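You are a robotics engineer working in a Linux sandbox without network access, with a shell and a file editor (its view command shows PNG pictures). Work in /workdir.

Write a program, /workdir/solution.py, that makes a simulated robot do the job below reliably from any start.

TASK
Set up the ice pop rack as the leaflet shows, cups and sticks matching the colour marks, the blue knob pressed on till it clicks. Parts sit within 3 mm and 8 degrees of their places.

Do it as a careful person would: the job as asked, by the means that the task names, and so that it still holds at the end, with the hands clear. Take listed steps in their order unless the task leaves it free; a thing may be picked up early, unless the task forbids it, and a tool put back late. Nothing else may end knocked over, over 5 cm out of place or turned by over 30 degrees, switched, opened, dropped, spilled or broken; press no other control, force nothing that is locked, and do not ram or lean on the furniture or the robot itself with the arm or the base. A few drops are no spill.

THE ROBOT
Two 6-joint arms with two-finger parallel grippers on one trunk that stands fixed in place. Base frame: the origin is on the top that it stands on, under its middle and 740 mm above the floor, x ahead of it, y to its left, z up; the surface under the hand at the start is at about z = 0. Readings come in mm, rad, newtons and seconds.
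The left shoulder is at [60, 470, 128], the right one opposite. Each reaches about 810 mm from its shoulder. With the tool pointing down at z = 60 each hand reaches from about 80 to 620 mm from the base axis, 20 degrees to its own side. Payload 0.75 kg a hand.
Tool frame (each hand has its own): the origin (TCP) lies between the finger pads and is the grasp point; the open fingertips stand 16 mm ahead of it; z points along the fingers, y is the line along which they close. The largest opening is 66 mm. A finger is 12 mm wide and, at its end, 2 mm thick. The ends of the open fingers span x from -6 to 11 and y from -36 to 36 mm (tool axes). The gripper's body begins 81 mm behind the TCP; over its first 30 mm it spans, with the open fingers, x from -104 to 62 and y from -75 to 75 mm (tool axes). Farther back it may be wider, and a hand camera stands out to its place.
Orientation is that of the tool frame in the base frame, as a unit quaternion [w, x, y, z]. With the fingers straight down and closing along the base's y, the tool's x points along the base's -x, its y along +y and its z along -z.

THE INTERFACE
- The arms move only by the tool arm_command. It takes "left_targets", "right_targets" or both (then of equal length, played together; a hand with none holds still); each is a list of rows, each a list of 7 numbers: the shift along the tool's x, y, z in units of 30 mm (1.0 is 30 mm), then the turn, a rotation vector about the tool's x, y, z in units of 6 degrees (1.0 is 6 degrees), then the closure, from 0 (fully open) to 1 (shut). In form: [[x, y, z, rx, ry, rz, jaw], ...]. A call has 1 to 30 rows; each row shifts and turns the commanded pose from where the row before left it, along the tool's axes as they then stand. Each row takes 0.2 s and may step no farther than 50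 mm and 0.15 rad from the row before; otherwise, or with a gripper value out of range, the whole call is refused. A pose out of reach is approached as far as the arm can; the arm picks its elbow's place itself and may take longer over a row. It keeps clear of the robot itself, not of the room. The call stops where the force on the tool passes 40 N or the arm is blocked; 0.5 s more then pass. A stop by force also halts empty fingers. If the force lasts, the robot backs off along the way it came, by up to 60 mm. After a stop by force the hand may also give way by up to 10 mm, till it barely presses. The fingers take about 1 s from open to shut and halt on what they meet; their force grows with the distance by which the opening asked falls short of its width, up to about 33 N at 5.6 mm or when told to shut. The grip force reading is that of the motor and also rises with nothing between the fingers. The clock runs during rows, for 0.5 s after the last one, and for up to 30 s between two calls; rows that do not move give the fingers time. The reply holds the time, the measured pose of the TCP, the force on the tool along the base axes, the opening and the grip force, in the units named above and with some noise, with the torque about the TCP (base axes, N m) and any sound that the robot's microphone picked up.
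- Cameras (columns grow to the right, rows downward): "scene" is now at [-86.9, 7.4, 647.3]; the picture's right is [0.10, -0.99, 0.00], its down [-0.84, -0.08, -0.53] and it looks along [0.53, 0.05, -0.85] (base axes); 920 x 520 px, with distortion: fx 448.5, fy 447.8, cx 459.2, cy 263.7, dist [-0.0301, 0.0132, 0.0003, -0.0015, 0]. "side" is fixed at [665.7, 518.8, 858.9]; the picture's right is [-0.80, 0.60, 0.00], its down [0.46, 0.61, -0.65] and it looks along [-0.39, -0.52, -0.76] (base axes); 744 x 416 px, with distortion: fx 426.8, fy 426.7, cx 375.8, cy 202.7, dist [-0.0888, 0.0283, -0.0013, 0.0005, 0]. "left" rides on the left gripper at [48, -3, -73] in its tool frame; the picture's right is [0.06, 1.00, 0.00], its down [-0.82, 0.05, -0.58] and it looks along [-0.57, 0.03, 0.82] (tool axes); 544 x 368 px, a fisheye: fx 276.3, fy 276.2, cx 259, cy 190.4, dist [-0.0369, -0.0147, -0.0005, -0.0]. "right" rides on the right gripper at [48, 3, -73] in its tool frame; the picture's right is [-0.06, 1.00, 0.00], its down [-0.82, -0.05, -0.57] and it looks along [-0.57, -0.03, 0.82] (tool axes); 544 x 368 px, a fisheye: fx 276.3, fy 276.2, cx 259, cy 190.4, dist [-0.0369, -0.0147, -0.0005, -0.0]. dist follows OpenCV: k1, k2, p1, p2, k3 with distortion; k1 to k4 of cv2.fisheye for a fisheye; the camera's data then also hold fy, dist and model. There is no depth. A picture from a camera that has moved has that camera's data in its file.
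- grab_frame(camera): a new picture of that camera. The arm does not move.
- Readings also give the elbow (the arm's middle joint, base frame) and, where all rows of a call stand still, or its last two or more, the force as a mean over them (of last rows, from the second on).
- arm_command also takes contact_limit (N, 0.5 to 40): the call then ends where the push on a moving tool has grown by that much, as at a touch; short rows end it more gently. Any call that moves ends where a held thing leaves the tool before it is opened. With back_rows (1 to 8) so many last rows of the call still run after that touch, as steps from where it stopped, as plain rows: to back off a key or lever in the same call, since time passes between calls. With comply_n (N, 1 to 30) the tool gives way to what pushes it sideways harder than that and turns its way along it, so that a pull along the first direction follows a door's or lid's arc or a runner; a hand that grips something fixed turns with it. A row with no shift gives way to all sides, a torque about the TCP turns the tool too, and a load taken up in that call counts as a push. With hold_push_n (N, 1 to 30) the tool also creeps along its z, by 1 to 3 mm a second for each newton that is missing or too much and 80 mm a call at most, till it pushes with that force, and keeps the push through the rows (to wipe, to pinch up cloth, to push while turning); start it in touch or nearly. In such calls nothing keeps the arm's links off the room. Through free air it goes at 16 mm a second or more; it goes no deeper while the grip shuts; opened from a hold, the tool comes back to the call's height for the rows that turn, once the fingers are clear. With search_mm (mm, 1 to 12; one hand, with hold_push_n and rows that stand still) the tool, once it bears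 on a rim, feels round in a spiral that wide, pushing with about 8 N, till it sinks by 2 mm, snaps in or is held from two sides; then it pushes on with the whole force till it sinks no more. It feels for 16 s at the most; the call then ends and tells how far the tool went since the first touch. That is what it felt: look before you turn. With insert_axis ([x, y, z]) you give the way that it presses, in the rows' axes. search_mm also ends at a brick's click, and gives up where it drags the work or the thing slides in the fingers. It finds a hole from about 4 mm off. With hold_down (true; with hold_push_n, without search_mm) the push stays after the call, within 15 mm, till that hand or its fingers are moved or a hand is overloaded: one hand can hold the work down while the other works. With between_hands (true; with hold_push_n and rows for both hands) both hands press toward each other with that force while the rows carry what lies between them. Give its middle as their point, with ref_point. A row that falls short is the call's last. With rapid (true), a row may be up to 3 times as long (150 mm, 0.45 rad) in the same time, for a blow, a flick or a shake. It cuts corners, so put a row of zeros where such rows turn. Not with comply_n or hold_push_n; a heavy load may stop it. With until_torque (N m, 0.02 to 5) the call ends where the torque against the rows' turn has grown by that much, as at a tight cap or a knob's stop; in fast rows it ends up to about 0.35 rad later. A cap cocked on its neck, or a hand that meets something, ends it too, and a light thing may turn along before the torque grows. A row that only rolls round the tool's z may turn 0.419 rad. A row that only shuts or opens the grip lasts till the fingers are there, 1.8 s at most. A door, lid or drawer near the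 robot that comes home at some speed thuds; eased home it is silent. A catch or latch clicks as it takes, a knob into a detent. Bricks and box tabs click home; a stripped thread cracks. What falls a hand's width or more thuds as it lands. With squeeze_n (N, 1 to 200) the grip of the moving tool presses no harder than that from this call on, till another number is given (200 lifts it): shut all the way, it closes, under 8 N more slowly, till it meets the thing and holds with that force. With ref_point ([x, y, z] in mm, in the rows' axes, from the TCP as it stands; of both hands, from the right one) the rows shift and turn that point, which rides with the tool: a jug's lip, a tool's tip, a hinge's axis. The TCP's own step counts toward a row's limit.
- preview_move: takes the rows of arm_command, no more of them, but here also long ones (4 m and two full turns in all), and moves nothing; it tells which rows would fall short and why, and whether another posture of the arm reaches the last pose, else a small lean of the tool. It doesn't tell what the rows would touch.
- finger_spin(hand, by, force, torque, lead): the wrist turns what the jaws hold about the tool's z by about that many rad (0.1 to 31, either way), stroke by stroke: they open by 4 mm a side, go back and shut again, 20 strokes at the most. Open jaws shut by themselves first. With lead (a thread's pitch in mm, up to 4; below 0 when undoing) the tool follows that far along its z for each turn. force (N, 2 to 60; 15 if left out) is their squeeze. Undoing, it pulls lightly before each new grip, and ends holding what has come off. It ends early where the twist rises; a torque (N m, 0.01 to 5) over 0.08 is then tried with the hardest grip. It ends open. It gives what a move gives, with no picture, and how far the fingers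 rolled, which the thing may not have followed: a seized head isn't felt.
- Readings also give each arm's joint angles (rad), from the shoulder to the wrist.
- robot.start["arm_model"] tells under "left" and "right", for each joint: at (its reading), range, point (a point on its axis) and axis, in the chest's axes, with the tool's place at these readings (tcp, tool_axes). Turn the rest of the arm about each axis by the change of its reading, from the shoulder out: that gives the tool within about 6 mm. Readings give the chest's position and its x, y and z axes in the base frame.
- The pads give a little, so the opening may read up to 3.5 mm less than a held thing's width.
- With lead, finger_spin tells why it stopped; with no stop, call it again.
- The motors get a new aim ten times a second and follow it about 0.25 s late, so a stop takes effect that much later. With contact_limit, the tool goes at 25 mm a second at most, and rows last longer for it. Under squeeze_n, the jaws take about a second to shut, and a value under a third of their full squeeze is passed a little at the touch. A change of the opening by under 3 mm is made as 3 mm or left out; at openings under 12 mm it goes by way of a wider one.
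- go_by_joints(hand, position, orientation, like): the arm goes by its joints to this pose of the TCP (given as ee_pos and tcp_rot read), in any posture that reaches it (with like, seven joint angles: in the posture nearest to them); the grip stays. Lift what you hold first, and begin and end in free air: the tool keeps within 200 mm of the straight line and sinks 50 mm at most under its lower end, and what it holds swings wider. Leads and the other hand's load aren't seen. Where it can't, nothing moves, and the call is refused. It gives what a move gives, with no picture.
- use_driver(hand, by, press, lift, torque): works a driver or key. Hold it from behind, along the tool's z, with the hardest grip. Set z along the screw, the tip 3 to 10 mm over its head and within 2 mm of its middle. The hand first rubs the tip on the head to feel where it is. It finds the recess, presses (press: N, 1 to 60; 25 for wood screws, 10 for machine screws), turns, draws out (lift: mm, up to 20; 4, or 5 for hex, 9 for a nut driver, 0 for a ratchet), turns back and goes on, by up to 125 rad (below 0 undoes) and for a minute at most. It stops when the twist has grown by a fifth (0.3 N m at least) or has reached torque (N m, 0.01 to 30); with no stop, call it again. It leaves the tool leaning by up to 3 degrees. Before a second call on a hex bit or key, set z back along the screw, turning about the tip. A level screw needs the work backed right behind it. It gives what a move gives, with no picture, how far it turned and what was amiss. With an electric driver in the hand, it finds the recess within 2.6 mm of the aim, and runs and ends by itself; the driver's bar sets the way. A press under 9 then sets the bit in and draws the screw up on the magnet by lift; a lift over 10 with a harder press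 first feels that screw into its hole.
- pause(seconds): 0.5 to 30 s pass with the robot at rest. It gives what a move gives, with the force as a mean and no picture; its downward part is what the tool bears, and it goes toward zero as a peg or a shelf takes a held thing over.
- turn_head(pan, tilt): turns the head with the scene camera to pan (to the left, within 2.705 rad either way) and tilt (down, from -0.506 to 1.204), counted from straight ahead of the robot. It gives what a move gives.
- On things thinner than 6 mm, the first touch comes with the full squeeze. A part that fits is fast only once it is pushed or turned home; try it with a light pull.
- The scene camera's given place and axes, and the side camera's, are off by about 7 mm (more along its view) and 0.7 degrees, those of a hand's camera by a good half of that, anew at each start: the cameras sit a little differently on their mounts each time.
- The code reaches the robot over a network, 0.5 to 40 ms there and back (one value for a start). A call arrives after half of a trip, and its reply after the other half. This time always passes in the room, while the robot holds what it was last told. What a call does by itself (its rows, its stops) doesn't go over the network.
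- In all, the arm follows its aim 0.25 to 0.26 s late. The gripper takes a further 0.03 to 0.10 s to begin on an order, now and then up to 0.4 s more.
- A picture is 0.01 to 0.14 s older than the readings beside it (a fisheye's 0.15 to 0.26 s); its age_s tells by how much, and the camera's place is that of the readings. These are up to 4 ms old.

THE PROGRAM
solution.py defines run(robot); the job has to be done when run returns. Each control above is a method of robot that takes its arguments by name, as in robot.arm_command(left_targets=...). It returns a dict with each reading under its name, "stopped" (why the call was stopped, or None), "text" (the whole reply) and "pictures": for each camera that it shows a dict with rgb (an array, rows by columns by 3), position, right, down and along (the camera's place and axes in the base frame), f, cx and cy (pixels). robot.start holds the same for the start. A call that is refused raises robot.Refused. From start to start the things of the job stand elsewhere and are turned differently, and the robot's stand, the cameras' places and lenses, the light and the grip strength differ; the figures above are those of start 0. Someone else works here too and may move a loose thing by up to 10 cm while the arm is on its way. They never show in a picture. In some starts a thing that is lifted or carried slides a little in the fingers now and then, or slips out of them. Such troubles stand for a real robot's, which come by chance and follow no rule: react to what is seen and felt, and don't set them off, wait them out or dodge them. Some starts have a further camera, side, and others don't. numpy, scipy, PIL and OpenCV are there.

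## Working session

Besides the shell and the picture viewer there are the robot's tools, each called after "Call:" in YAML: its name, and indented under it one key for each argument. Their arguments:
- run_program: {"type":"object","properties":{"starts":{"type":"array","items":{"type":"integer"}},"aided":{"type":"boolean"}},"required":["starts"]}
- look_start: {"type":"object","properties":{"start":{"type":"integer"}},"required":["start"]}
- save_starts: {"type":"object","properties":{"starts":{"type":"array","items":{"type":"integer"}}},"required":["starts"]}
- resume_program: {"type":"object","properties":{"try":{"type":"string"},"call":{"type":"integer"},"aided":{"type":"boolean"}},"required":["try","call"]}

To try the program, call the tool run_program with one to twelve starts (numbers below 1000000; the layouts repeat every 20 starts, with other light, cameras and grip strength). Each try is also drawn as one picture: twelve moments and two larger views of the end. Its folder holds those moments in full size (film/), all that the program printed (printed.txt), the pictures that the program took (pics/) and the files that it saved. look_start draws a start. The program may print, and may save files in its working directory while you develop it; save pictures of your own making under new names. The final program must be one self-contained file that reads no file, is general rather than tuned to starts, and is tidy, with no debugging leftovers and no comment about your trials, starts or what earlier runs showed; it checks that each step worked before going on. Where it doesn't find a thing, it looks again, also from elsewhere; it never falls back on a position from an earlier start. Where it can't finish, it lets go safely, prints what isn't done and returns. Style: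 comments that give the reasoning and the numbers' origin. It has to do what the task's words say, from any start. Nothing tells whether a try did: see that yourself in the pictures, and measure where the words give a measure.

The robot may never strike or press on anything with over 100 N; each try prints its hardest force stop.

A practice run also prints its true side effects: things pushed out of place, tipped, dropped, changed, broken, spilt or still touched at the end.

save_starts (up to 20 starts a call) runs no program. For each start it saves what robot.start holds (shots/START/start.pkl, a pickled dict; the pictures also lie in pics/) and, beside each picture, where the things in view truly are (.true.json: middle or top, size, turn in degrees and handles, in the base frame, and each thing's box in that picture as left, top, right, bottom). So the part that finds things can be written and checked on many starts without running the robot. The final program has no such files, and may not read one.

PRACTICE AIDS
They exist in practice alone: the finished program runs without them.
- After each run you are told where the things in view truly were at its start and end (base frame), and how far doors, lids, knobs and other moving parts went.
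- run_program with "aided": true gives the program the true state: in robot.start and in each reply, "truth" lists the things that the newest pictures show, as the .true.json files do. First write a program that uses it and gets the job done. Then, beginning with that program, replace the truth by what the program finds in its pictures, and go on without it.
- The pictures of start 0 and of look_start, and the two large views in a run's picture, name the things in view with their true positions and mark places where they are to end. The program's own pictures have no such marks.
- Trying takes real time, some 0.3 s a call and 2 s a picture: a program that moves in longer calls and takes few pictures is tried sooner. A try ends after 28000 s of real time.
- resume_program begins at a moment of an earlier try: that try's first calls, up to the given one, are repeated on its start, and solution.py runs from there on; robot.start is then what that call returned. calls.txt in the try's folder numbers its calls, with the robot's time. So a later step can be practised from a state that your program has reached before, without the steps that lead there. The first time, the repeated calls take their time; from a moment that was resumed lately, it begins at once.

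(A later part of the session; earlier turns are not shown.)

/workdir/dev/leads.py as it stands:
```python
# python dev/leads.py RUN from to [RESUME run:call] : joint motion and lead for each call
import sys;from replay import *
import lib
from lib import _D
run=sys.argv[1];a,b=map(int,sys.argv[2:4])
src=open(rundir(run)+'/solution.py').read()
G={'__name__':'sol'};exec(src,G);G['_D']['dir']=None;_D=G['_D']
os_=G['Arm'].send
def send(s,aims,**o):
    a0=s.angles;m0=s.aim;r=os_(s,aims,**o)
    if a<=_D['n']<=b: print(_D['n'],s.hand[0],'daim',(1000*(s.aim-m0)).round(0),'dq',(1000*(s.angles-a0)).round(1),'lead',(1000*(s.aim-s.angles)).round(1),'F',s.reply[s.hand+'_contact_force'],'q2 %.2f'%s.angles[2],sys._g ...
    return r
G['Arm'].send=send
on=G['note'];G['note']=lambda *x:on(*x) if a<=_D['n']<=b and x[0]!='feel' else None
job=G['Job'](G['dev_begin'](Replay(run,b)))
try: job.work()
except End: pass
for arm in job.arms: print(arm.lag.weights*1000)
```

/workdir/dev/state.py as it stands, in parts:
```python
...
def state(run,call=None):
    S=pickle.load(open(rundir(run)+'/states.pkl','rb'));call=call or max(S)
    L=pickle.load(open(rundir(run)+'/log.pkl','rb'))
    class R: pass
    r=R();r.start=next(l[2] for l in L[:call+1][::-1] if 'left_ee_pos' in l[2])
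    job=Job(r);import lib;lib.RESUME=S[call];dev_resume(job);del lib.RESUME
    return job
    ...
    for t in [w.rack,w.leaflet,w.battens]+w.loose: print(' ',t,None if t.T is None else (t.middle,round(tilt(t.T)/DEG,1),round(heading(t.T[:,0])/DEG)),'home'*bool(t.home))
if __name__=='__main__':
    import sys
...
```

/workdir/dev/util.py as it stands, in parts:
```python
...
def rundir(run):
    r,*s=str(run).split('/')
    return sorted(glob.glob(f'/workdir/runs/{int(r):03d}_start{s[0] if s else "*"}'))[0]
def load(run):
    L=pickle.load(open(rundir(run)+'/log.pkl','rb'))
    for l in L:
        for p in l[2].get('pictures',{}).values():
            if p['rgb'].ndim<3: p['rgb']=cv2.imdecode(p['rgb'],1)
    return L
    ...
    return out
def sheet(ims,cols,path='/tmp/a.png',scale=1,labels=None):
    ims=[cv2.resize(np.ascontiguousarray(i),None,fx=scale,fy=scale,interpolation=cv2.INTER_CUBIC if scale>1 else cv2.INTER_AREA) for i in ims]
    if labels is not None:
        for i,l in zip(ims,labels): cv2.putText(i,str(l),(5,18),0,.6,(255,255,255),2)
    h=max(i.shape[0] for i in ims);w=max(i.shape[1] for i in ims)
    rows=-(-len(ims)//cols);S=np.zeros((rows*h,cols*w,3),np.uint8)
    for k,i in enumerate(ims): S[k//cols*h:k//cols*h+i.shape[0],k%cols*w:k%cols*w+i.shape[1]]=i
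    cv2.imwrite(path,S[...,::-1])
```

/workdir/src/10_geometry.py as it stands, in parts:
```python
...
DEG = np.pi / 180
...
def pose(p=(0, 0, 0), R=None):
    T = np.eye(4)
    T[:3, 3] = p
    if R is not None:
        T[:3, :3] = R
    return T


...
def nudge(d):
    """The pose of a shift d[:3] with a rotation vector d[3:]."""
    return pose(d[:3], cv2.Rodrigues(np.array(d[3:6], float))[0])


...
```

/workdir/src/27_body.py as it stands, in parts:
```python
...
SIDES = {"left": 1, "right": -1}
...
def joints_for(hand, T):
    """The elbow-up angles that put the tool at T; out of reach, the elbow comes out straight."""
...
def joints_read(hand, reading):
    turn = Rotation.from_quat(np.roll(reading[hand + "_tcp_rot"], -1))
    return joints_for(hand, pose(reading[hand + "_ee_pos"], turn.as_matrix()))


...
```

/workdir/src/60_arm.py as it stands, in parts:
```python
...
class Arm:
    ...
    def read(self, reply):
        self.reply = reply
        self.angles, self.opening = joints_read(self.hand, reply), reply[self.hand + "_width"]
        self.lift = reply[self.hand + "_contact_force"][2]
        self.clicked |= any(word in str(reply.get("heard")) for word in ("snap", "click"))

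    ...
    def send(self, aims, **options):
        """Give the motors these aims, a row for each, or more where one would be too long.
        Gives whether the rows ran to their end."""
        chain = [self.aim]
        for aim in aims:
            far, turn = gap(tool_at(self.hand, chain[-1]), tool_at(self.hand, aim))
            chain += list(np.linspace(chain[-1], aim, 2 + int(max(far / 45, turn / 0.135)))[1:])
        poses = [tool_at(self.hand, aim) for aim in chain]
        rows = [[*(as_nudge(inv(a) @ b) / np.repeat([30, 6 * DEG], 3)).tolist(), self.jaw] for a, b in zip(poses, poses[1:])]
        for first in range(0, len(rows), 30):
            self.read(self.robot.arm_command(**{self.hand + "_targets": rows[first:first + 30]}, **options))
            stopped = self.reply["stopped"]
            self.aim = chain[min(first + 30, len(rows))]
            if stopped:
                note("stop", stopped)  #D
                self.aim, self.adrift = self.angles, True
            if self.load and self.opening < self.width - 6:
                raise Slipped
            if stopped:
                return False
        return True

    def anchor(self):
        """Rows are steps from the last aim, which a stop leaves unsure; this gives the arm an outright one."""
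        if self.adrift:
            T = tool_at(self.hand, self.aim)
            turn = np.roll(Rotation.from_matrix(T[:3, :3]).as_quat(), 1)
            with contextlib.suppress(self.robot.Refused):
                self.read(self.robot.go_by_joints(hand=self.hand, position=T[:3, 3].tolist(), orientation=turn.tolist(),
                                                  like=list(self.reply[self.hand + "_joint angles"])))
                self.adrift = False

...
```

```bash
cd /workdir; for s in 2 3 16 9 11 18 19 8 14; do echo == $s; egrep "held back|CHECK FAILED|SLIPPED|no way|hunt|stop |REFUSED|lost \['|=====" runs/014_start$s/notes.txt | cut -c1-200; done
```

```text
== 2
[18 56s] ===== the red cup [146.24  17.62  35.73] 108 [('left', 52, 10, 1.4)]
[40 110s] ===== the red cup [ 90.31 119.99  36.21] 108 [('left', 52, 0, 1.4)]
[63 149s] ===== the red cup [ 90.37 178.7   36.35] 108 [('left', 52, -20, 2.6)]
[92 186s] ===== the yellow cup [336.8  423.52  35.57] 70 [('left', 52, -10, 1.6)]
[116 231s] ===== the yellow cup [ 90.8  120.5   36.29] 70 [('left', 52, 10, 1.4)]
[144 262s] ===== the green cup [492.85 147.44  35.94] 32 [('left', 52, 20, 1.8)]
[165 293s] ===== the green cup [ 110.13 -139.53   35.21] 32 [('right', 52, 20, 1.6)]
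[186 330s] ===== the green cup [  91.01 -217.81   40.08] 32 [('right', 52, -20, 1.7)]
[216 366s] ===== the yellow cup [138.13 308.19  35.85] -32 [('left', 52, -30, 2.8)]
[240 414s] ===== the yellow cup [ 90.23 200.09  36.45] -32 [('right', 52, 30, 3.0)]
[272 457s] ===== the green cup [177.66 136.57  41.89] -70 [('left', 52, 10, 0.2), ('right', 52, 0, 1.0)]
[292 491s] ===== the green cup [150.26 -61.11  35.95] -70 [('right', 52, 0, 1.0)]
[324 533s] ===== the red cup [481.31  -9.72  36.29] -108 [('right', 52, 30, 3.5)]
[344 568s] ===== the red cup [109.13 142.41  42.87] -108 [('right', 52, 20, 1.8)]
[374 604s] ===== the guide [269.39 -36.7   22.33] 0 [('right', 56, 0, 0.6)]
[394 635s] held back [ 0.88 -0.44 23.1 ] [0.3, -1.0, 11.6]
[413 652s] ===== the knob [ 434.47 -410.03   12.94] 0 [('right', 26, 10, 0.1)]
[444 687s] ===== the red stick [ 474.41 -287.47   47.03] 108 [('right', 24, 30, 1.3)]
[468 717s] held back [-2.04 -2.67 56.01] [-4.2, -4.6, 5.4]
[487 734s] ===== the yellow stick [ 481.62 -238.72   47.15] 70 [('right', 24, 20, 0.6)]
[518 770s] ===== the green stick [ 313.13 -320.87   45.97] 32 [('right', 24, 10, 0.4)]
[549 806s] ===== the yellow stick [ 306.06 -372.16   45.49] -32 [('right', 24, 10, 0.4)]
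[583 845s] ===== the green stick [ 464.42 -339.75   48.05] -70 [('right', 24, 10, 0.3)]
[609 874s] ===== the red stick [ 301.72 -425.02   48.46] -108 [('right', 24, 10, 0.4)]
[631 901s] held back [ 1.73  0.65 55.51] [-9.9, -9.6, 10.7]
[643 911s] held back [-0.25  1.03 55.76] [-6.3, -6.3, 10.6]
== 3
[18 57s] ===== the red cup [196.72 329.95  35.79] 108 [('left', 52, 0, 1.0)]
[47 112s] ===== the yellow cup [454.94 241.51  12.01] 70 [('left', 52, 80, 0.1), ('right', 52, -40, 3.1), ('left', 52, 0, 1.0)]
[59 142s] stop stopped in row 6 (left hand): the held thing left the tool; the commanded pose is now the measured one
[59 142s] SLIPPED  [484.55 262.62  74.54]
[63 148s] ===== the yellow cup [455.44 244.61  11.95] 70 [('left', 52, 80, 0.1), ('right', 52, -40, 3.1), ('left', 52, 0, 1.0)]
[76 178s] stop stopped in row 7 (left hand): the held thing left the tool; the commanded pose is now the measured one
[76 178s] SLIPPED  [483.84 268.03  79.43]
[80 184s] ===== the yellow cup [452.68 246.19  11.95] 70 [('left', 52, 80, 0.1), ('right', 52, -40, 3.1), ('left', 52, 0, 1.0)]
[99 227s] ===== the yellow cup [150.04  59.58  11.12] 70 [('right', 52, -40, 5.1)]
[140 287s] ===== the green cup [476.88 362.49  34.28] 32 [('left', 52, 0, 1.1)]
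[163 328s] ===== the green cup [150.14  61.2   36.22] 32 [('left', 52, 0, 1.1)]
[193 364s] ===== the yellow cup [154.27 168.01  34.17] -32 [('left', 52, 10, 1.4)]
[222 402s] ===== the green cup [486.27  44.03  34.06] -70 [('right', 52, 30, 2.6)]
[246 441s] ===== the green cup [149.6  142.69  37.85] -70 [('left', 52, 20, 1.7)]
[267 477s] ===== the green cup [151.17 -60.88  35.8 ] -70 [('right', 52, -10, 1.7)]
[302 526s] ===== the red cup [ 50.55 150.73  34.48] -108 [('left', 52, -30, 2.6)]
[337 573s] ===== the guide [273.74  13.63  20.07] 0 [('left', 56, 0, 1.1)]
[374 620s] ===== the knob [ 415.78 -162.24   12.79] 0 [('right', 26, 20, 0.5)]
[403 657s] ===== the red stick [ 532.96 -254.49   47.03] 108 [('right', 24, 20, 0.5), ('left', 24, 10, 0.3)]
[445 705s] ===== the red stick [378.55  18.26  81.37] 108 [('left', 24, 10, 0.3)]
[476 745s] ===== the yellow stick [ 549.24 -197.54   45.97] 70 [('right', 24, 10, 0.9), ('left', 24, 20, 0.6)]
[516 795s] ===== the yellow stick [379.03 -18.53  81.41] 70 [('left', 24, 20, 0.5)]
[564 852s] ===== the green stick [ 289.28 -220.26   47.02] 32 [('right', 24, 30, 2.2)]
[605 903s] ===== the yellow stick [ 270.69 -268.16   47.21] -32 [('right', 24, 20, 0.6)]
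[642 946s] ===== the green stick [ 519.9  -303.99   49.41] -70 [('right', 24, 10, 0.3)]
[670 978s] ===== the red stick [ 251.27 -316.85   47.69] -108 [('right', 24, 10, 0.2)]
== 16
[18 57s] ===== the red cup [489.53 228.85  36.01] 108 [('left', 52, 0, 1.0)]
[49 112s] ===== the yellow cup [496.89 330.77  35.67] 70 [('left', 52, 0, 1.0)]
[77 149s] ===== the green cup [472.15 483.73  36.49] 32 [('left', 52, 0, 1.1)]
[106 185s] ===== the yellow cup [171.66 257.33  35.74] -32 [('left', 52, -10, 1.6)]
[135 222s] ===== the green cup [469.23 -76.9   36.45] -70 [('right', 52, 10, 1.6)]
[166 265s] ===== the red cup [157.15 156.89  36.26] -108 [('right', 52, 30, 2.3)]
[188 298s] ===== the red cup [107.55 142.09  38.71] -108 [('left', 52, -30, 2.6)]
[219 344s] ===== the guide [259.43  49.19  19.99] 0 [('left', 56, 0, 1.2)]
[252 387s] ===== the knob [324.53 -34.16  14.07] 0 [('left', 26, 10, 0.2)]
[282 425s] ===== the red stick [ 548.11 -230.18   47.98] 108 [('right', 24, 20, 0.6), ('left', 24, 10, 0.4)]
[322 475s] ===== the red stick [385.94  19.26  81.23] 108 [('left', 24, 10, 0.5)]
[355 518s] ===== the yellow stick [ 544.59 -169.42   45.34] 70 [('right', 24, 20, 1.4), ('left', 24, 20, 0.7)]
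[378 549s] held back [-0.15 -0.77 56.16] [-12.8, -15.5, 2.6]
[390 560s] held back [ 1.27  0.72 55.65] [-9.6, -13.2, 5.6]
[403 571s] held back [-0.58 -1.68 55.98] [-2.2, -2.6, 10.1]
[418 585s] held back [ 2.35 -3.69 55.78] [-5.7, -9.5, 5.2]
[429 595s] held back [-3.41  0.89 56.06] [-6.7, -7.5, 11.0]
[445 611s] ===== the yellow stick [383.2  -20.59  81.51] 70 [('left', 24, 20, 0.6)]
[469 644s] held back [ 1.18 -3.12 56.34] [-0.9, 2.0, 10.6]
[479 653s] held back [ 0.68  2.33 56.7 ] [-4.5, 5.5, 12.3]
[488 660s] held back [-0.13 -3.94 56.4 ] [0.9, 1.5, 14.3]
[499 670s] held back [ 5.    0.11 56.39] [4.8, -3.5, 20.5]
[513 683s] held back [-2.89 -2.95 56.96] [-7.5, 8.4, 4.3]
[534 703s] ===== the green stick [ 232.66 -215.31   46.33] 32 [('right', 24, 30, 2.5)]
[590 769s] ===== the yellow stick [ 232.62 -266.23   48.92] -32 [('right', 24, 20, 0.6)]
[629 816s] ===== the green stick [ 550.45 -279.57   49.04] -70 [('right', 24, 10, 0.4)]
[668 860s] ===== the red stick [ 231.62 -318.84   48.02] -108 [('right', 24, 10, 0.2)]
[694 890s] held back [-0.95  1.26 55.26] [5.3, 7.4, 15.2]
== 9
[18 55s] ===== the red cup [80.36 80.07 35.68] 108 [('left', 52, 10, 1.4)]
[49 114s] ===== the yellow cup [471.94 392.7   36.49] 70 [('left', 52, -10, 1.5)]
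[84 158s] ===== the green cup [186.95 198.88  35.84] 32 [('left', 52, -20, 1.8)]
[114 196s] ===== the yellow cup [147.61 361.05  36.55] -32 [('left', 52, -30, 2.8)]
[144 236s] ===== the green cup [149.51 -98.41  36.39] -70 [('right', 52, 0, 1.1)]
[173 278s] ===== the red cup [454.11 -65.31  36.34] -108 [('right', 52, -10, 2.4)]
[208 324s] ===== the guide [262.89 -10.77  18.64] 0 [('right', 56, 0, 1.4)]
[240 364s] ===== the knob [ 491.64 -467.8    13.33] 0 [('right', 26, 10, 0.1)]
[268 398s] ===== the red stick [ 430.7  -352.56   46.78] 108 [('right', 24, 30, 1.5)]
[301 438s] ===== the yellow stick [ 427.96 -299.19   46.05] 70 [('right', 24, 20, 0.6)]
[323 466s] held back [ 1.06 -3.14 56.03] [-14.5, -17.9, -3.3]
[349 490s] held back [ 1.02  2.61 56.53] [5.8, 6.3, 13.6]
[364 504s] held back [ 0.61 -3.59 56.03] [7.8, 8.4, 16.5]
[391 529s] ===== the green stick [ 231.78 -286.56   46.93] 32 [('right', 24, 10, 0.3)]
[429 573s] ===== the yellow stick [ 236.97 -339.49   47.09] -32 [('right', 24, 10, 0.3)]
[456 605s] held back [ 0.   -3.34 56.16] [-3.1, -4.9, 7.6]
[475 622s] ===== the green stick [ 429.62 -404.32   47.33] -70 [('right', 24, 10, 0.3)]
[505 657s] ===== the red stick [ 232.2  -389.67   47.26] -108 [('right', 24, 10, 0.3)]
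[533 689s] held back [ 0.01  1.01 54.49] [-0.5, 0.9, 11.8]
== 11
[18 57s] ===== the red cup [475.2  138.76  34.94] 108 [('left', 52, 10, 1.3)]
[54 121s] ===== the yellow cup [351.56 454.89  35.1 ] 70 [('left', 52, -10, 1.6)]
[83 163s] ===== the green cup [124.44 116.43  36.72] 32 [('right', 52, 20, 1.6)]
[119 215s] ===== the yellow cup [164.58 338.96  35.39] -32 [('left', 52, -30, 2.9)]
[148 254s] ===== the green cup [488.92 -18.83  36.78] -70 [('right', 52, 20, 1.7)]
[179 297s] ===== the red cup [369.45 137.48  32.36] -108 [('left', 52, -20, 1.2), ('right', 52, 0, 1.1)]
[197 332s] ===== the red cup [149.62  59.52  39.11] -108 [('right', 52, 0, 1.1)]
[236 384s] ===== the guide [265.25 -65.33  18.56] 0 [('right', 56, 0, 1.5)]
[263 418s] stop stopped in row 2 (right hand): the force on the tool passed its limit at 40 N (the readings are from after the stop); the commanded pose is now the measured one
[267 422s] ===== the knob [ 489.51 -110.74   12.91] 0 [('right', 26, 10, 0.2)]
[302 463s] ===== the red stick [ 277.9  -380.94   47.98] 108 [('right', 24, 30, 1.5)]
[342 512s] ===== the yellow stick [ 290.47 -330.53   47.52] 70 [('right', 24, 20, 0.6)]
[383 561s] ===== the green stick [ 303.07 -278.02   48.18] 32 [('right', 24, 10, 0.3)]
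[420 607s] ===== the yellow stick [ 415.83 -335.49   48.2 ] -32 [('right', 24, 10, 0.4)]
[451 644s] ===== the green stick [ 440.97 -437.1    47.78] -70 [('right', 24, 10, 0.6)]
[485 690s] ===== the red stick [ 432.44 -385.96   45.96] -108 [('right', 24, 10, 1.0)]
== 18
[18 57s] ===== the red cup [481.8  366.59  35.96] 108 [('left', 52, 0, 1.0)]
[48 112s] ===== the yellow cup [129.36 154.93  36.57] 70 [('left', 52, 0, 1.0)]
[78 151s] ===== the green cup [264.42 510.95  35.46] 32 [('left', 52, 0, 1.1)]
[118 203s] ===== the yellow cup [508.54 138.09  36.26] -32 [('left', 52, 10, 1.5)]
[138 232s] ===== the yellow cup [110.4  138.71  38.9 ] -32 [('left', 52, -10, 1.5)]
[166 268s] ===== the green cup [149.37 279.47  37.05] -70 [('left', 52, -20, 1.8)]
[198 310s] ===== the red cup [414.46 231.64  36.09] -108 [('left', 52, -30, 2.3)]
[239 367s] ===== the guide [251.43  65.88  20.43] 0 [('left', 56, 0, 1.1)]
[271 409s] ===== the knob [ 167.72 -213.83   13.32] 0 [('right', 26, 20, 0.8)]
[297 445s] ===== the red stick [ 432.04 -265.86   47.87] 108 [('right', 24, 10, 0.3), ('left', 24, 20, 0.7)]
[336 492s] ===== the red stick [382.21 -19.68  82.44] 108 [('left', 24, 20, 0.6)]
[361 526s] held back [ 0.8  -1.05 56.15] [-10.4, 8.6, 5.4]
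[382 547s] ===== the yellow stick [ 432.03 -213.57   49.37] 70 [('right', 24, 10, 0.3), ('left', 24, 20, 0.7)]
[423 599s] ===== the yellow stick [382.88 -21.3   81.83] 70 [('left', 24, 20, 0.6)]
[448 632s] held back [ 0.35 -3.03 55.6 ] [-10.8, 12.1, 8.3]
[456 639s] held back [-1.46 -1.75 55.53] [3.8, -2.9, 13.9]
[476 658s] ===== the green stick [ 308.18 -223.79   50.85] 32 [('right', 24, 30, 2.3)]
[524 716s] ===== the yellow stick [ 318.46 -274.45   50.65] -32 [('right', 24, 20, 0.6)]
[550 748s] held back [-0.19 -3.18 55.65] [2.8, 3.1, 12.0]
[571 768s] ===== the green stick [ 434.05 -318.3    49.42] -70 [('right', 24, 10, 0.4)]
[609 812s] ===== the red stick [ 325.54 -325.86   50.63] -108 [('right', 24, 10, 0.3)]
== 19
[18 58s] ===== the red cup [496.33 234.59  35.35] 108 [('left', 52, 0, 1.1)]
[48 117s] ===== the yellow cup [193.93 309.28  35.54] 70 [('left', 52, 0, 1.0)]
[76 152s] ===== the green cup [233.27 477.51  34.79] 32 [('left', 52, 10, 1.4)]
[105 190s] ===== the yellow cup [127.19  19.19  36.52] -32 [('right', 52, 10, 1.5)]
[137 236s] ===== the green cup [452.87 124.31  36.42] -70 [('left', 32, 10, 0.9), ('right', 52, 0, 1.2)]
[156 270s] ===== the green cup [149.84  39.82  38.25] -70 [('right', 52, 0, 1.2)]
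[189 315s] ===== the red cup [144.96 224.75  36.45] -108 [('left', 52, 0, 0.1), ('right', 52, 0, 1.0)]
[208 348s] ===== the red cup [150.21  40.39  37.77] -108 [('right', 52, 0, 1.0)]
[231 386s] ===== the red cup [ 109.76 -139.22   38.47] -108 [('right', 52, 0, 1.1)]
[261 423s] ===== the guide [244.93  27.23  19.32] 0 [('left', 56, 10, 1.5)]
[299 474s] ===== the knob [505.37  11.45  12.8 ] 0 [('left', 26, 30, 1.2)]
[339 517s] ===== the red stick [ 469.57 -288.38   47.13] 108 [('right', 24, 10, 0.3), ('left', 24, 20, 0.7)]
[385 574s] ===== the red stick [383.95 -23.44  81.29] 108 [('left', 24, 20, 0.7)]
[413 613s] held back [-1.05  0.09 55.09] [-10.7, 10.1, 8.9]
[426 624s] held back [-0.2   2.21 55.16] [-9.5, 8.8, 8.5]
[448 645s] ===== the yellow stick [ 478.69 -238.79   50.01] 70 [('right', 24, 30, 1.9)]
[490 697s] ===== the green stick [ 315.57 -232.58   49.68] 32 [('right', 24, 30, 1.3)]
[518 731s] ===== the yellow stick [ 323.19 -282.77   49.19] -32 [('right', 24, 10, 0.3)]
[540 760s] held back [-1.76 -1.14 56.14] [0.0, 0.7, 12.0]
[567 785s] ===== the green stick [ 467.   -341.15   48.67] -70 [('right', 24, 10, 0.5)]
[598 821s] ===== the red stick [ 331.49 -333.69   49.56] -108 [('right', 24, 10, 0.3)]
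== 8
[18 56s] ===== the red cup [ 74.55 242.16  36.41] 108 [('left', 52, 10, 1.3)]
[51 116s] ===== the yellow cup [447.41 423.68  35.99] 70 [('left', 52, 10, 1.5)]
[70 146s] ===== the yellow cup [ 92.22 218.67  37.22] 70 [('left', 52, -10, 1.5)]
[102 185s] ===== the green cup [366.56 435.95  36.06] 32 [('left', 52, -20, 1.8)]
[132 223s] ===== the yellow cup [477.53 212.87  36.25] -32 [('left', 52, -30, 3.0)]
[175 284s] ===== the green cup [156.51 130.11  35.26] -70 [('right', 52, 30, 2.6)]
[207 330s] ===== the red cup [473.55 -92.12  36.15] -108 [('right', 52, 10, 1.3)]
[238 369s] ===== the guide [249.65 -70.23  18.35] 0 [('right', 56, 0, 1.6)]
[272 411s] ===== the knob [118.58 -80.37  15.45] 0 [('right', 26, 10, 0.1)]
[308 450s] ===== the red stick [ 424.67 -355.95   46.66] 108 [('right', 24, 30, 1.4)]
[340 490s] ===== the yellow stick [ 410.4  -304.     48.56] 70 [('right', 24, 20, 0.6)]
[371 528s] ===== the green stick [ 265.2  -311.5    47.85] 32 [('right', 24, 10, 0.8)]
[408 573s] ===== the yellow stick [ 256.22 -363.21   47.5 ] -32 [('right', 24, 10, 0.8)]
[437 607s] ===== the green stick [ 441.43 -407.08   46.79] -70 [('right', 24, 10, 0.8)]
[463 644s] held back [-0.95 -2.24 57.32] [-8.8, -8.6, 8.0]
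[473 653s] held back [-1.06  2.3  56.42] [-8.7, -8.7, 11.0]
[494 674s] ===== the red stick [ 253.59 -415.74   48.35] -108 [('right', 24, 10, 0.3)]
== 14
[18 58s] ===== the red cup [  7.8  278.75  36.11] 108 [('left', 52, 0, 1.0)]
[48 114s] ===== the yellow cup [408.7  548.95  35.97] 70 [('left', 52, 0, 1.0)]
[79 153s] ===== the green cup [421.27 249.67  35.74] 32 [('left', 52, 0, 1.0)]
[109 190s] ===== the yellow cup [485.5  424.84  35.99] -32 [('left', 52, 0, 1.1)]
[143 233s] ===== the green cup [91.99 83.3  36.05] -70 [('left', 52, -10, 1.7)]
[178 277s] ===== the red cup [446.63  44.71  35.53] -108 [('left', 52, 20, 2.1)]
[212 318s] ===== the guide [213.25  16.67  19.42] 0 [('left', 56, 0, 1.2)]
[245 358s] ===== the knob [109.43 -57.99  14.08] 0 [('left', 26, 0, 0.0)]
[272 388s] ===== the red stick [ 420.59 -260.13   45.25] 108 [('right', 24, 10, 0.3), ('left', 24, 10, 0.3)]
[304 432s] ===== the red stick [330.11 -18.47  81.69] 108 [('left', 24, 10, 0.3)]
[341 481s] ===== the yellow stick [ 412.05 -208.26   49.03] 70 [('right', 24, 30, 3.3)]
[393 543s] ===== the green stick [ 278.03 -241.71   49.51] 32 [('right', 24, 30, 1.5)]
[424 581s] ===== the yellow stick [ 276.74 -293.68   48.82] -32 [('right', 24, 10, 0.7)]
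[462 624s] ===== the green stick [ 431.5  -312.4    49.25] -70 [('right', 24, 10, 0.7)]
[503 671s] ===== the red stick [ 276.37 -346.68   49.8 ] -108 [('right', 24, 10, 0.5)]
[525 698s] held back [-1.59 -2.08 55.13] [-8.3, -11.1, 8.2]
```

```bash
cd /workdir; n(){ awk -F'[][ ]' -v a=$2 -v b=$3 '$2>=a && $2<=b' runs/014_start$1/notes.txt | cut -c1-170; }; n 2 18 40 | grep -v feel; echo; n 2 144 165 | grep -v feel; echo; n 16 460 513; echo; n 11 250 267
```

```text
[18 56s] mount right [ 4.28  1.17 -0.31  0.17 -0.3  -0.15] [0.81 0.74 0.76 0.68 0.68 0.62]
[18 56s] rack [-7.02  8.84  8.12  0.45  0.73 -4.25] 0.85
[18 56s] rack [ 1.23  0.98  3.53  0.64 -0.51 -0.29] 0.81
[18 56s] rack [-0.39  1.25 -0.99 -0.19 -0.35  0.01] 0.84
[18 56s] offsets [381.71 -48.17] [ 0.54 -0.65  0.14 -0.38  2.2   0.68 -3.68  0.95  0.28 -0.31 -1.31 -1.14 -2.39] 
[18 56s] head [ 4.7   0.73 -0.02 -0.94  0.35 -0.22] [np.float64(0.7966232174759718)]
[18 56s] survey lost []
[18 56s] ===== the red cup [146.24  17.62  35.73] 108 [('left', 52, 10, 1.4)]
[21 82s] hover [144.4   20.03  35.79] tilt 1 true off [ 0.4   1.03 -1.21] 0
[21 82s] seen off by [ 1.25  3.13  0.08 -0.36  0.57 -0.74]
[23 84s] near [144.4   20.45  35.62] tilt 1 true off [ 0.4   1.45 -1.38] 0
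[23 84s] seen off by [ 0.27  0.18 -0.16  0.11 -0.1   0.17]
[28 89s] at grasp [-0.42 -0.09  0.82 -0.24 -0.24 -0.31]
[29 91s] width 50.90 [-1.15 -0.02  1.52 -0.05 -0.07 -0.29]
[32 98s] grip [-0.28 -0.1  -0.3   0.76  0.53  0.49] 0.68 0.68
[32 98s] holder [-0.37 -0.39 -1.34 -0.13 -0.22 -0.15] 0.81 [0.11 0.12 0.42]
[34 102s] grip [ 0.17  0.08 -0.17 -0.71 -0.33 -0.11] 0.66 0.66
[38 107s] set down -0.79
[40 110s] ===== the red cup [ 90.31 119.99  36.21] 108 [('left', 52, 0, 1.4)]

[144 262s] holder [-0.4  -0.65 -0.54  0.08 -0.04 -0.14] 0.71 [0.1  0.17 0.17]
[144 262s] share 0.85
[144 262s] check the yellow cup [0.24 0.27 1.14] 0.44 -1.11 0.43
[144 262s] ===== the green cup [492.85 147.44  35.94] 32 [('left', 52, 20, 1.8)]
[146 266s] hover [493.1  145.86  37.3 ] tilt 1 true off [1.1  2.86 0.3 ] 0
[146 266s] seen off by [ 0.29 -1.38  1.37 -0.13 -0.53 -1.85]
[148 268s] near [492.56 145.24  37.25] tilt 0 true off [0.56 2.24 0.25] 0
[148 268s] seen off by [ 0.07 -0.68 -0.04 -0.11  0.63 -0.64]
[152 272s] at grasp [ 0.1   0.87  0.09 -0.04  0.46 -0.07]
[153 273s] width 50.90 [ 0.59  0.97  1.4  -0.    0.21 -0.03]
[156 279s] grip [-0.13 -0.09 -0.8   1.07  0.13  0.31] 0.64 0.64
[156 279s] holder [-0.73 -0.57 -1.78 -0.23  0.17 -0.16] 0.77 [0.18 0.22 0.41]
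[158 284s] grip [ 0.8  -0.08  3.73  0.51 -0.47  0.2 ] 0.39 0.67
[163 290s] set down -1.79
[165 293s] ===== the green cup [ 110.13 -139.53   35.21] 32 [('right', 52, 20, 1.6)]

[464 639s] grip [ 0.1  -0.01 -0.28 -0.   -0.36  0.1 ] 0.76 0.76
[464 639s] holder [-0.64  0.96  1.1   0.22  0.04 -0.  ] 0.94 [0.41 0.31 1.12]
[464 639s] error [-0.28  0.43 -1.13 -0.15 -0.1  -0.04]
[464 639s] feel 0.00 0.00 19.06 [0. 0. 0.] [-12.7, 12.7, -6.6]
[465 640s] feel 4.00 3.31 19.06 [ 0.41 -0.6  -3.31] [-8.8, 8.8, -2.1]
[466 641s] feel 8.00 6.73 19.06 [ 1.43 -1.79 -6.73] [-4.3, 4.8, 0.8]
[467 642s] feel 12.00 9.14 19.06 [ 1.05 -2.7  -9.14] [-2.4, 1.9, 2.5]
[468 643s] feel 16.00 10.74 19.06 [  1.35  -2.89 -10.74] [-6.2, 5.5, 3.1]
[469 644s] feel 20.00 10.74 19.06 [  1.45  -2.89 -10.74] [-0.9, 2.0, 10.6]
[469 644s] held back [ 1.18 -3.12 56.34] [-0.9, 2.0, 10.6]
[470 644s] grip [ 0.1  -0.05 -0.38 -0.13 -0.6  -0.2 ] 0.77 0.77
[470 644s] holder [-0.62  1.01  1.09  0.14 -0.07 -0.08] 0.89 [0.4  0.3  1.08]
[474 648s] grip [-0.07  0.02  0.07  0.12  0.01  0.14] 0.77 0.77
[474 648s] holder [-0.55  1.07  0.96  0.1   0.05  0.03] 0.91 [0.41 0.35 1.12]
[474 648s] error [-0.4   0.07  0.55  0.23  0.16 -0.03]
[474 648s] feel 0.00 0.00 17.37 [0. 0. 0.] [11.4, -10.5, 0.3]
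[475 649s] feel 4.00 2.34 17.37 [ 0.09  0.79 -2.34] [0.6, -1.6, 4.8]
[476 650s] feel 8.00 6.87 17.37 [ 0.31  0.49 -6.87] [2.3, -3.2, 6.1]
[477 651s] feel 12.00 8.67 17.37 [ 0.52  0.49 -8.67] [-8.9, 8.1, 3.2]
[478 652s] feel 16.00 8.67 17.37 [ 0.93  0.39 -8.67] [-9.8, 11.5, 4.6]
[479 653s] feel 20.00 8.69 17.37 [ 1.02  0.28 -8.69] [-4.5, 5.5, 12.3]
[479 653s] held back [ 0.68  2.33 56.7 ] [-4.5, 5.5, 12.3]
[480 653s] grip [0.05 0.   0.22 0.11 0.69 0.07] 0.75 0.75
[480 653s] holder [-0.52  0.97  0.81  0.1  -0.02  0.05] 0.92 [0.45 0.58 1.15]
[483 655s] grip [-0.02 -0.   -0.04 -0.01 -0.04 -0.06] 0.76 0.76
[483 655s] holder [-0.8   1.01  1.27  0.16  0.01  0.05] 0.92 [0.41 0.31 1.12]
[483 655s] error [ 0.57  0.3  -0.6  -0.13  0.26 -0.  ]
[483 655s] feel 0.00 0.00 18.53 [0. 0. 0.] [14.8, -14.2, 4.7]
[484 656s] feel 4.00 2.48 18.53 [ 0.23 -1.49 -2.48] [2.4, -2.7, 5.8]
[485 657s] feel 8.00 6.60 18.53 [ 0.85 -1.58 -6.6 ] [3.1, -2.0, 6.5]
[486 658s] feel 12.00 10.13 18.53 [  0.76  -1.79 -10.13] [-2.3, 0.8, 4.3]
[487 659s] feel 16.00 10.11 18.53 [  1.08  -2.09 -10.11] [-4.6, 3.9, 3.5]
[488 660s] feel 20.00 10.12 18.53 [  1.07  -2.09 -10.12] [0.9, 1.5, 14.3]
[488 660s] held back [-0.13 -3.94 56.4 ] [0.9, 1.5, 14.3]
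[489 660s] grip [-0.02 -0.02  0.07  0.14  0.16  0.1 ] 0.77 0.77
[489 660s] holder [-0.67  0.99  0.81  0.08  0.03 -0.02] 0.94 [0.4  0.29 1.08]
[494 665s] grip [ 0.03  0.02 -0.06  0.01 -0.   -0.21] 0.76 0.76
[494 665s] holder [-0.77  1.28  1.09  0.13  0.03 -0.01] 0.93 [0.41 0.33 1.12]
[494 665s] error [ 0.14  0.28  0.    0.26 -0.15 -0.35]
[494 665s] feel 0.00 0.00 17.93 [0. 0. 0.] [9.5, -8.8, 1.3]
[495 666s] feel 4.00 4.91 17.93 [ 1.84  0.32 -4.91] [-2.2, 1.9, 2.4]
[496 667s] feel 8.00 8.15 17.93 [ 1.64  0.81 -8.15] [-0.1, 0.3, 3.5]
[497 668s] feel 12.00 9.56 17.93 [ 1.64  0.51 -9.56] [-0.6, 0.7, 8.0]
[498 669s] feel 16.00 9.55 17.93 [ 1.75  0.61 -9.55] [-4.8, 4.4, 9.8]
[499 670s] feel 20.00 9.54 17.93 [ 1.96  0.32 -9.54] [4.8, -3.5, 20.5]
[499 670s] held back [ 5.    0.11 56.39] [4.8, -3.5, 20.5]
[500 670s] grip [ 0.05 -0.03 -0.08  0.08  0.05  0.25] 0.75 0.75
[500 670s] holder [-0.61  0.8   1.03  0.09 -0.03 -0.02] 0.93 [0.43 0.35 1.12]
[508 678s] grip [-0.05 -0.01 -0.08 -0.07 -0.45 -0.13] 0.77 0.78
[508 678s] holder [-0.67  0.75  0.73 -0.01 -0.   -0.02] 0.93 [0.42 0.33 1.12]
[508 678s] error [ 0.46  0.52 -0.68  0.42  0.43  0.16]
[508 678s] feel 0.00 0.00 18.61 [0. 0. 0.] [-11.4, 11.4, -6.7]
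[509 679s] feel 4.00 2.01 18.61 [ 0.61 -0.6  -2.01] [-9.9, 10.8, -4.9]
[510 680s] feel 8.00 4.64 18.61 [ 0.71 -0.6  -4.64] [-7.6, 6.7, -1.3]
[511 681s] feel 12.00 9.67 18.61 [ 1.34 -1.91 -9.67] [-11.6, 11.2, -4.9]
[512 682s] feel 16.00 9.64 18.61 [ 1.96 -2.59 -9.64] [-10.3, 10.2, -1.5]
[513 683s] feel 20.00 9.65 18.61 [ 2.05 -2.7  -9.65] [-7.5, 8.4, 4.3]
[513 683s] held back [-2.89 -2.95 56.96] [-7.5, 8.4, 4.3]

[254 409s] grip [ 0.01 -0.01  0.01 -0.13  0.03  0.  ] 0.76 0.76
[254 409s] holder [-0.48  0.64  0.22  0.    0.    0.  ] 0.00 [2.5 2.5 1.5]
[254 409s] error [ 0.03 -0.68 -0.43 -0.28 -0.31  0.  ]
[254 409s] feel 0.00 0.00 18.36 [0. 0. 0.] [16.3, 21.8, 2.8]
[255 410s] feel 4.00 11.43 18.36 [  0.11  -0.89 -11.43] [4.0, 3.4, 8.3]
[256 411s] feel 8.00 16.83 18.36 [  0.52  -1.58 -16.83] [1.4, -0.3, 3.1]
[257 412s] dipped [-0.73  1.86 11.85] [8.0, 6.7, 5.5]
[257 412s] feel 0.00 0.00 4.29 [0. 0. 0.] [8.0, 6.7, 5.5]
[258 413s] feel 4.29 2.72 4.29 [-0.38 -0.47 -3.18] [19.9, 23.7, 1.4]
[259 414s] down [-0.55  2.21  2.25] [-3.4, -5.1, 5.1]
[259 414s] feel 0.00 0.00 3.13 [0. 0. 0.] [-3.4, -5.1, 5.1]
[260 415s] feel 3.13 0.27 3.13 [ 0.4   0.31 -0.19] [11.2, 13.8, 19.3]
[261 416s] feel 6.00 1.07 3.13 [ 1.59  1.8  -0.19] [-21.7, -32.5, -1.0]
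[262 417s] feel 8.06 1.07 3.13 [ 1.59  1.8  -0.19] [-13.6, -23.6, 6.6]
[263 418s] stop stopped in row 2 (right hand): the force on the tool passed its limit at 40 N (the readings are from after the stop); the commanded pose is now the measur
[267 422s] holder [ 0.4   0.84  1.72  0.12 -0.02 -0.11] 0.91 [0.09 0.1  0.34]
[267 422s] check the guide [0.4  0.84 1.72] 1.35 -1.42 0.16
[267 422s] ===== the knob [ 489.51 -110.74   12.91] 0 [('right', 26, 10, 0.2)]
```

```bash
cd /workdir/dev; python leads.py 14/16 458 513 | grep -v "^\[4\|^\[5" | cut -c1-200
```

```text
458 l daim [ 210. -452.  683.  -84. -202.  283.] dq [ 207.3 -413.7  648.5  -82.3 -182.5  271.1] lead [  2.1 -46.   -0.6   3.4   3.4   2.6] F [13.8, -12.7, 3.7] q2 1.45 follow travel
460 l daim [ -43.   64. -119.  113.  133.  -84.] dq [ -41.2   28.7 -109.6  110.9  130.5  -83. ] lead [ -0.2 -10.2 -10.4   5.1   5.8   1.3] F [-12.1, 12.2, -6.7] q2 1.34 follow glide
461 l daim [ 0.  7. 16.  0.  0.  6.] dq [-0.6  0.6 12.1 -0.1 -4.4  3.6] lead [ 0.4 -4.1 -6.2  5.1 10.2  3.9] F [3.2, -2.6, 6.2] q2 1.35 follow trim
462 l daim [  0.   0. -14.   0.   0.   4.] dq [-1.4  5.7 -4.4  4.2  4.7  3.5] lead [  1.8  -9.7 -16.3   0.9   5.5   4.6] F [-10.3, 10.6, -5.1] q2 1.35 follow trim
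463 l daim [  0.   0.  -5.   0.   0. -14.] dq [ -0.6   1.3  -8.9   0.7   2.8 -10. ] lead [  2.4 -11.  -12.6   0.3   2.8   0.7] F [-12.7, 12.7, -6.6] q2 1.34 follow trim
465 l daim [ 0. 11.  0.  0.  0.  0.] dq [-0.4  6.1  1.5  0.  -3.6  0.4] lead [  2.7  -6.  -14.2   0.2   6.4   0.3] F [-8.8, 8.8, -2.1] q2 1.34 grope dip
466 l daim [0. 8. 0. 0. 0. 0.] dq [-0.5  9.3 -2.9  0.3 -2.4 -1.3] lead [  3.3  -6.9 -11.3  -0.1   8.8   1.6] F [-4.3, 4.8, 0.8] q2 1.34 grope dip
467 l daim [0. 8. 0. 0. 0. 0.] dq [-0.4  6.3 -1.5 -3.8  1.5  0.4] lead [ 3.6 -4.9 -9.8  3.8  7.4  1.2] F [-2.4, 1.9, 2.5] q2 1.33 grope dip
468 l daim [0. 8. 0. 0. 0. 0.] dq [ 0.1  3.3  0.2  0.  -1.2  1.9] lead [  3.5   0.2 -10.    3.8   8.6  -0.7] F [-6.2, 5.5, 3.1] q2 1.33 grope dip
469 l daim [0. 8. 0. 0. 0. 0.] dq [ 0.2  0.3 -0.4 -0.   0.2  0.1] lead [ 3.4  8.3 -9.6  3.8  8.5 -0.8] F [-0.9, 2.0, 10.6] q2 1.33 grope dip
471 l daim [  0. -57. -32.   3.  32.  -4.] dq [ -0.5  -5.7 -21.5   5.1  30.6  -5.5] lead [  3.8 -42.7 -20.4   1.5   9.4   0.5] F [-0.9, 0.5, -8.6] q2 1.31 follow glide
472 l daim [  3. -22.  49.   5. -35.  14.] dq [  2.2 -23.2  36.7   3.2 -36.7  14. ] lead [  4.6 -41.9  -8.1   3.5  10.7   0.7] F [14.7, -13.4, 4.2] q2 1.35 follow glide
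473 l daim [ 0. -5.  6.  0.  0. -9.] dq [ 1.  -2.8  4.5 -1.5  0.2 -5.9] lead [  3.6 -43.8  -6.6   5.   10.5  -2.4] F [11.4, -10.5, 0.3] q2 1.35 follow trim
475 l daim [ 0. 44.  0.  0.  0.  0.] dq [-0.4  2.9  2.5  4.3  0.4 -0.7] lead [ 4.  -2.4 -9.   0.7 10.2 -1.8] F [0.6, -1.6, 4.8] q2 1.36 grope dip
476 l daim [0. 8. 0. 0. 0. 0.] dq [ 0.6  8.2  2.3 -2.  -2.2  1.8] lead [  3.4  -2.2 -11.3   2.7  12.4  -3.6] F [2.3, -3.2, 6.1] q2 1.36 grope dip
477 l daim [0. 8. 0. 0. 0. 0.] dq [ 0.3  2.5  2.1 -0.1 -2.6  0.8] lead [  3.1   3.7 -13.5   2.7  15.   -4.4] F [-8.9, 8.1, 3.2] q2 1.36 grope dip
478 l daim [0. 8. 0. 0. 0. 0.] dq [ 2.   4.  -6.  -3.6  6.3 -2.3] lead [ 1.1  8.  -7.4  6.4  8.7 -2.1] F [-9.8, 11.5, 4.6] q2 1.35 grope dip
479 l daim [0. 8. 0. 0. 0. 0.] dq [-1.   1.7 -2.8  2.5  2.7 -4.5] lead [ 2.1 14.7 -4.6  3.9  6.   2.4] F [-4.5, 5.5, 12.3] q2 1.35 grope dip
481 l daim [  0. -61. -41.   1.  35.  -9.] dq [  0.2  -2.3 -21.2  -1.1  27.3  -3.3] lead [  1.9 -43.7 -24.4   5.7  13.8  -3.5] F [-0.8, 1.8, -8.2] q2 1.33 follow glide
482 l daim [ -7. -14.  35. -10. -42.  10.] dq [ -9.4 -16.7  18.    1.  -34.1   0.2] lead [  4.7 -41.3  -7.1  -4.8   6.1   6. ] F [14.8, -14.2, 4.7] q2 1.35 follow glide
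484 l daim [ 0. 42.  0.  0.  0.  0.] dq [-0.3  5.   1.3 -4.2 -6.1  1.2] lead [ 5.  -4.1 -8.3 -0.6 12.2  4.8] F [2.4, -2.7, 5.8] q2 1.35 grope dip
485 l daim [0. 8. 0. 0. 0. 0.] dq [ 0.7  7.   2.8 -0.1 -3.8  0.4] lead [  4.3  -2.7 -11.1  -0.4  15.9   4.4] F [3.1, -2.0, 6.5] q2 1.35 grope dip
486 l daim [0. 8. 0. 0. 0. 0.] dq [ 1.1  8.4 -1.4 -3.7  3.4  0.5] lead [ 3.2 -2.8 -9.7  3.3 12.5  3.9] F [-2.3, 0.8, 4.3] q2 1.35 grope dip
487 l daim [0. 8. 0. 0. 0. 0.] dq [ 1.   0.4 -0.2 -2.5 -1.7  4.4] lead [ 2.2  5.2 -9.5  5.8 14.2 -0.4] F [-4.6, 3.9, 3.5] q2 1.35 grope dip
488 l daim [0. 8. 0. 0. 0. 0.] dq [-0.8  0.1 -0.3  2.   0.2  1.7] lead [ 3.  13.5 -9.2  3.8 14.  -2.1] F [0.9, 1.5, 14.3] q2 1.35 grope dip
490 l daim [  0. -59. -40.   1.  28.  -5.] dq [ -0.4  -4.3 -23.2   3.   27.   -5. ] lead [  3.4 -40.9 -26.2   2.   14.7  -2.3] F [-0.2, 1.9, -7.8] q2 1.33 follow glide
491 l daim [ 14. -11.  34.  -9. -28.  17.] dq [ 10.9 -11.7  17.2  -6.8 -23.8   9.9] lead [  6.9 -39.9  -9.4   0.   10.6   5.1] F [14.1, -13.8, 4.5] q2 1.35 follow glide
492 l daim [3. 0. 3. 0. 0. 3.] dq [ 2.1 -1.1  2.9 -0.4 -1.5  2.4] lead [  7.6 -38.8  -9.5   0.4  12.1   5.8] F [8.4, -9.7, -0.1] q2 1.35 follow trim
493 l daim [  1.   0.   0.   0.   0. -11.] dq [ 1.   0.5 -1.3  0.2  2.7 -2.1] lead [  7.8 -39.3  -8.2   0.2   9.5  -2.9] F [9.5, -8.8, 1.3] q2 1.35 follow trim
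495 l daim [ 0. 41.  0.  0.  0.  0.] dq [ 3.8  7.7  4.8 -2.2 -8.2 -2.8] lead [  4.   -5.9 -13.    2.3  17.7  -0.1] F [-2.2, 1.9, 2.4] q2 1.35 grope dip
496 l daim [0. 8. 0. 0. 0. 0.] dq [ 0.3  6.1  0.5  0.6  3.4 -1. ] lead [  3.7  -3.7 -13.5   1.7  14.3   0.9] F [-0.1, 0.3, 3.5] q2 1.35 grope dip
497 l daim [0. 8. 0. 0. 0. 0.] dq [-0.5  2.6  0.6  0.1 -1.3 -0.2] lead [  4.2   2.  -14.1   1.6  15.6   1. ] F [-0.6, 0.7, 8.0] q2 1.35 grope dip
498 l daim [0. 8. 0. 0. 0. 0.] dq [ 1.2 -0.   0.3 -2.2 -0.1  0.2] lead [  3.1  10.4 -14.4   3.8  15.7   0.9] F [-4.8, 4.4, 9.8] q2 1.35 grope dip
499 l daim [0. 8. 0. 0. 0. 0.] dq [-0.2 -0.3  0.6  0.1 -2.6 -2.9] lead [  3.3  19.  -15.    3.8  18.3   3.7] F [4.8, -3.5, 20.5] q2 1.35 grope dip
501 l daim [  0. -63. -38.   1.  26. -12.] dq [ -0.4  -2.2 -24.7   1.3  28.2  -7.9] lead [  3.7 -41.3 -28.3   3.3  16.3  -0.4] F [0.0, 1.3, -8.9] q2 1.33 follow glide
502 l daim [-19. -32.  64.   9. -38.   9.] dq [-20.5 -32.7  49.1   8.1 -36.2   2.4] lead [  5.3 -40.2 -13.5   4.   14.4   6.3] F [14.0, -13.6, 4.6] q2 1.38 follow glide
503 l daim [  5.  -2.   0.   0.   0. -10.] dq [ 0.4 -1.2  1.6  4.6  1.1 -6.1] lead [  9.8 -40.8 -15.1  -0.5  13.3   2.4] F [5.1, -5.7, -2.9] q2 1.38 follow trim
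504 l daim [  0.   0. -16.   0.   0.   0.] dq [ 1.5 -3.4 -3.7 -0.6 -4.9  0. ] lead [  8.3 -37.3 -27.8   0.1  18.2   2.4] F [-1.8, 0.4, -7.9] q2 1.38 follow trim
505 l daim [-5.  0. 22.  0.  0.  9.] dq [ 0.2 -2.2 12.1 -0.4 -1.1  8.2] lead [  3.  -35.1 -17.9   0.5  19.3   3. ] F [10.0, -9.5, 1.7] q2 1.39 follow trim
506 l daim [ -1.  30. -16.   0.   0.  -6.] dq [-2.9 -0.   0.4  0.5 -0.8 -2.9] lead [  4.6  -5.1 -34.    0.   20.1   0.1] F [-6.8, 7.8, -3.2] q2 1.39 follow trim
507 l daim [ 0.  0. -2.  0.  0.  8.] dq [-0.3  1.2 -6.3 -0.3  3.4  4.8] lead [  4.9  -6.3 -29.6   0.4  16.7   3.1] F [-11.4, 11.4, -6.7] q2 1.38 follow trim
509 l daim [0. 9. 0. 0. 0. 0.] dq [-0.1  6.3 -3.   0.1  0.7  0.1] lead [  4.9  -3.2 -26.6   0.3  16.    3. ] F [-9.9, 10.8, -4.9] q2 1.38 grope dip
510 l daim [0. 8. 0. 0. 0. 0.] dq [0.1 5.1 0.5 0.1 0.4 0.5] lead [  4.8   0.1 -27.1   0.1  15.7   2.5] F [-7.6, 6.7, -1.3] q2 1.38 grope dip
511 l daim [0. 8. 0. 0. 0. 0.] dq [-0.4 13.3 -3.7 -1.6  0.5 -1. ] lead [  5.2  -4.8 -23.4   1.7  15.1   3.5] F [-11.6, 11.2, -4.9] q2 1.38 grope dip
512 l daim [0. 8. 0. 0. 0. 0.] dq [ 0.7  0.4 -0.1 -2.4 -4.3  0.1] lead [  4.5   3.2 -23.4   4.1  19.5   3.3] F [-10.3, 10.2, -1.5] q2 1.38 grope dip
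513 l daim [0. 8. 0. 0. 0. 0.] dq [-0.   1.9 -3.   0.2  3.1 -0.4] lead [  4.5   9.7 -20.4   3.9  16.4   3.7] F [-7.5, 8.4, 4.3] q2 1.37 grope dip
[[  6.54   0.     2.34   0.  ]
 [  3.2  -28.64   2.82  16.18]
 [  0.95 -38.49   8.02  -1.18]
 [  1.51  -5.46   2.35   0.27]
 [ 14.45   6.26   1.88   0.18]
 [  1.74   0.     1.73   0.  ]]
[[ -2.61   0.     3.49   0.  ]
 [  1.46 -30.1    4.09  13.48]
 [ 17.83 -25.76   6.13  -1.01]
 [  3.12 -10.77   1.78   0.22]
 [ -5.73  -9.56   6.42  -1.36]
 [ -3.08   0.     1.71   0.  ]]
```

```bash
cd /workdir/dev; cat > m_aim.py <<'EOF'
from lib import *
import sys
def series(run,hand,f):
    L=pickle.load(open(rundir(run)+'/log.pkl','rb'));T=None;out=[]
    for i,(n,k,r,_) in enumerate(L):
        if n=='go_by_joints' and k['hand']==hand and 'refused' not in r: T=pose(k['position'],Rotation.from_quat(np.roll(k['orientation'],-1)).as_matrix())
        if n=='arm_command' and hand+'_targets' in k and T is not None:
            for row in k[hand+'_targets']: T=f(T,np.array(row[:6])*np.repeat([30,6*DEG],3))
            if r['stopped']: T=None;continue
            out.append(np.r_[i,len(k[hand+'_targets']),1000*(joints_for(hand,T)-joints_read(hand,r))])
    return np.array(out)
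U=np.repeat([30,6*DEG],3)
H={'exact':lambda T,d:T@nudge(d),'r2':lambda T,d:T@nudge((d/U).round(2)*U),'r3':lambda T,d:T@nudge((d/U).round(3)*U)}
if __name__=='__main__':
    import matplotlib;matplotlib.use('Agg');import matplotlib.pyplot as P
    f,ax=P.subplots(6,2,figsize=(16,12))
    for c,hand in enumerate(SIDES):
        for h,g in H.items():
            s=series(sys.argv[1],hand,g);print(hand,h,s[:,2:].std(0))
            if h!='r3':
                for j in range(6): ax[j,c].plot(s[:,0],s[:,2+j],'.',ms=3)
    P.tight_layout();P.savefig('/tmp/a.png',dpi=90)
EOF
python m_aim.py 14/16
```

```text
Traceback (most recent call last):
  File "/workdir/dev/m_aim.py", line 15, in <module>
    import matplotlib;matplotlib.use('Agg');import matplotlib.pyplot as P
    ^^^^^^^^^^^^^^^^^
ModuleNotFoundError: No module named 'matplotlib'
```

```bash
cd /workdir/dev; cat >> util.py <<'EOF'
def plots(panels,cols,path='/tmp/a.png',size=(700,170)):
    """panels: list of (title,[(x,y),...])"""
    ims=[];C=[(0,0,200),(220,0,0),(0,150,0),(200,120,0)]
    for title,ss in panels:
        im=np.full((size[1],size[0],3),255,np.uint8);X=np.concatenate([s[0] for s in ss]);Y=np.concatenate([s[1] for s in ss])
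        x0,x1=X.min(),X.max();y0,y1=np.percentile(Y,[.5,99.5])
        for (x,y),c in zip(ss,C*3):
            for a,b in zip(x,y): cv2.circle(im,(int(10+(a-x0)/(x1-x0+1e-9)*(size[0]-20)),int(size[1]-8-(b-y0)/(y1-y0+1e-9)*(size[1]-16))),1,c,-1)
        cv2.putText(im,f'{title} x {x0:.0f}..{x1:.0f} y {y0:.1f}..{y1:.1f}',(5,12),0,.45,(0,0,0),1);im[-1]=im[:,-1]=0;ims.append(im)
    sheet(ims,cols,path)
EOF
python - <<'EOF'
s=open('m_aim.py').read();s=s[:s.index("if __name__")]+'''if __name__=='__main__':
    S={(hand,h):series(sys.argv[1],hand,g) for hand in SIDES for h,g in H.items()}
    for k,s in S.items(): print(k,s[:,2:].std(0))
    plots([(f'{hand} {j}',[(S[hand,h][:,0],S[hand,h][:,2+j]) for h in ['exact']]) for j in range(6) for hand in SIDES],2)
'''
open('m_aim.py','w').write(s)
EOF
python m_aim.py 14/16
```

```text
('left', 'exact') [ 3.1  18.57  9.51  3.21  7.08  3.56]
('left', 'r2') [ 6.49 24.71 19.64  4.68 13.98 13.67]
('left', 'r3') [ 3.08 18.55 10.58  3.26  7.99  3.47]
('right', 'exact') [ 3.32 20.92 12.99  3.39  7.81  5.54]
('right', 'r2') [ 8.71 34.95 41.68 15.02 23.01 25.01]
('right', 'r3') [ 3.16 21.49 13.97  3.67  8.05  5.59]
```

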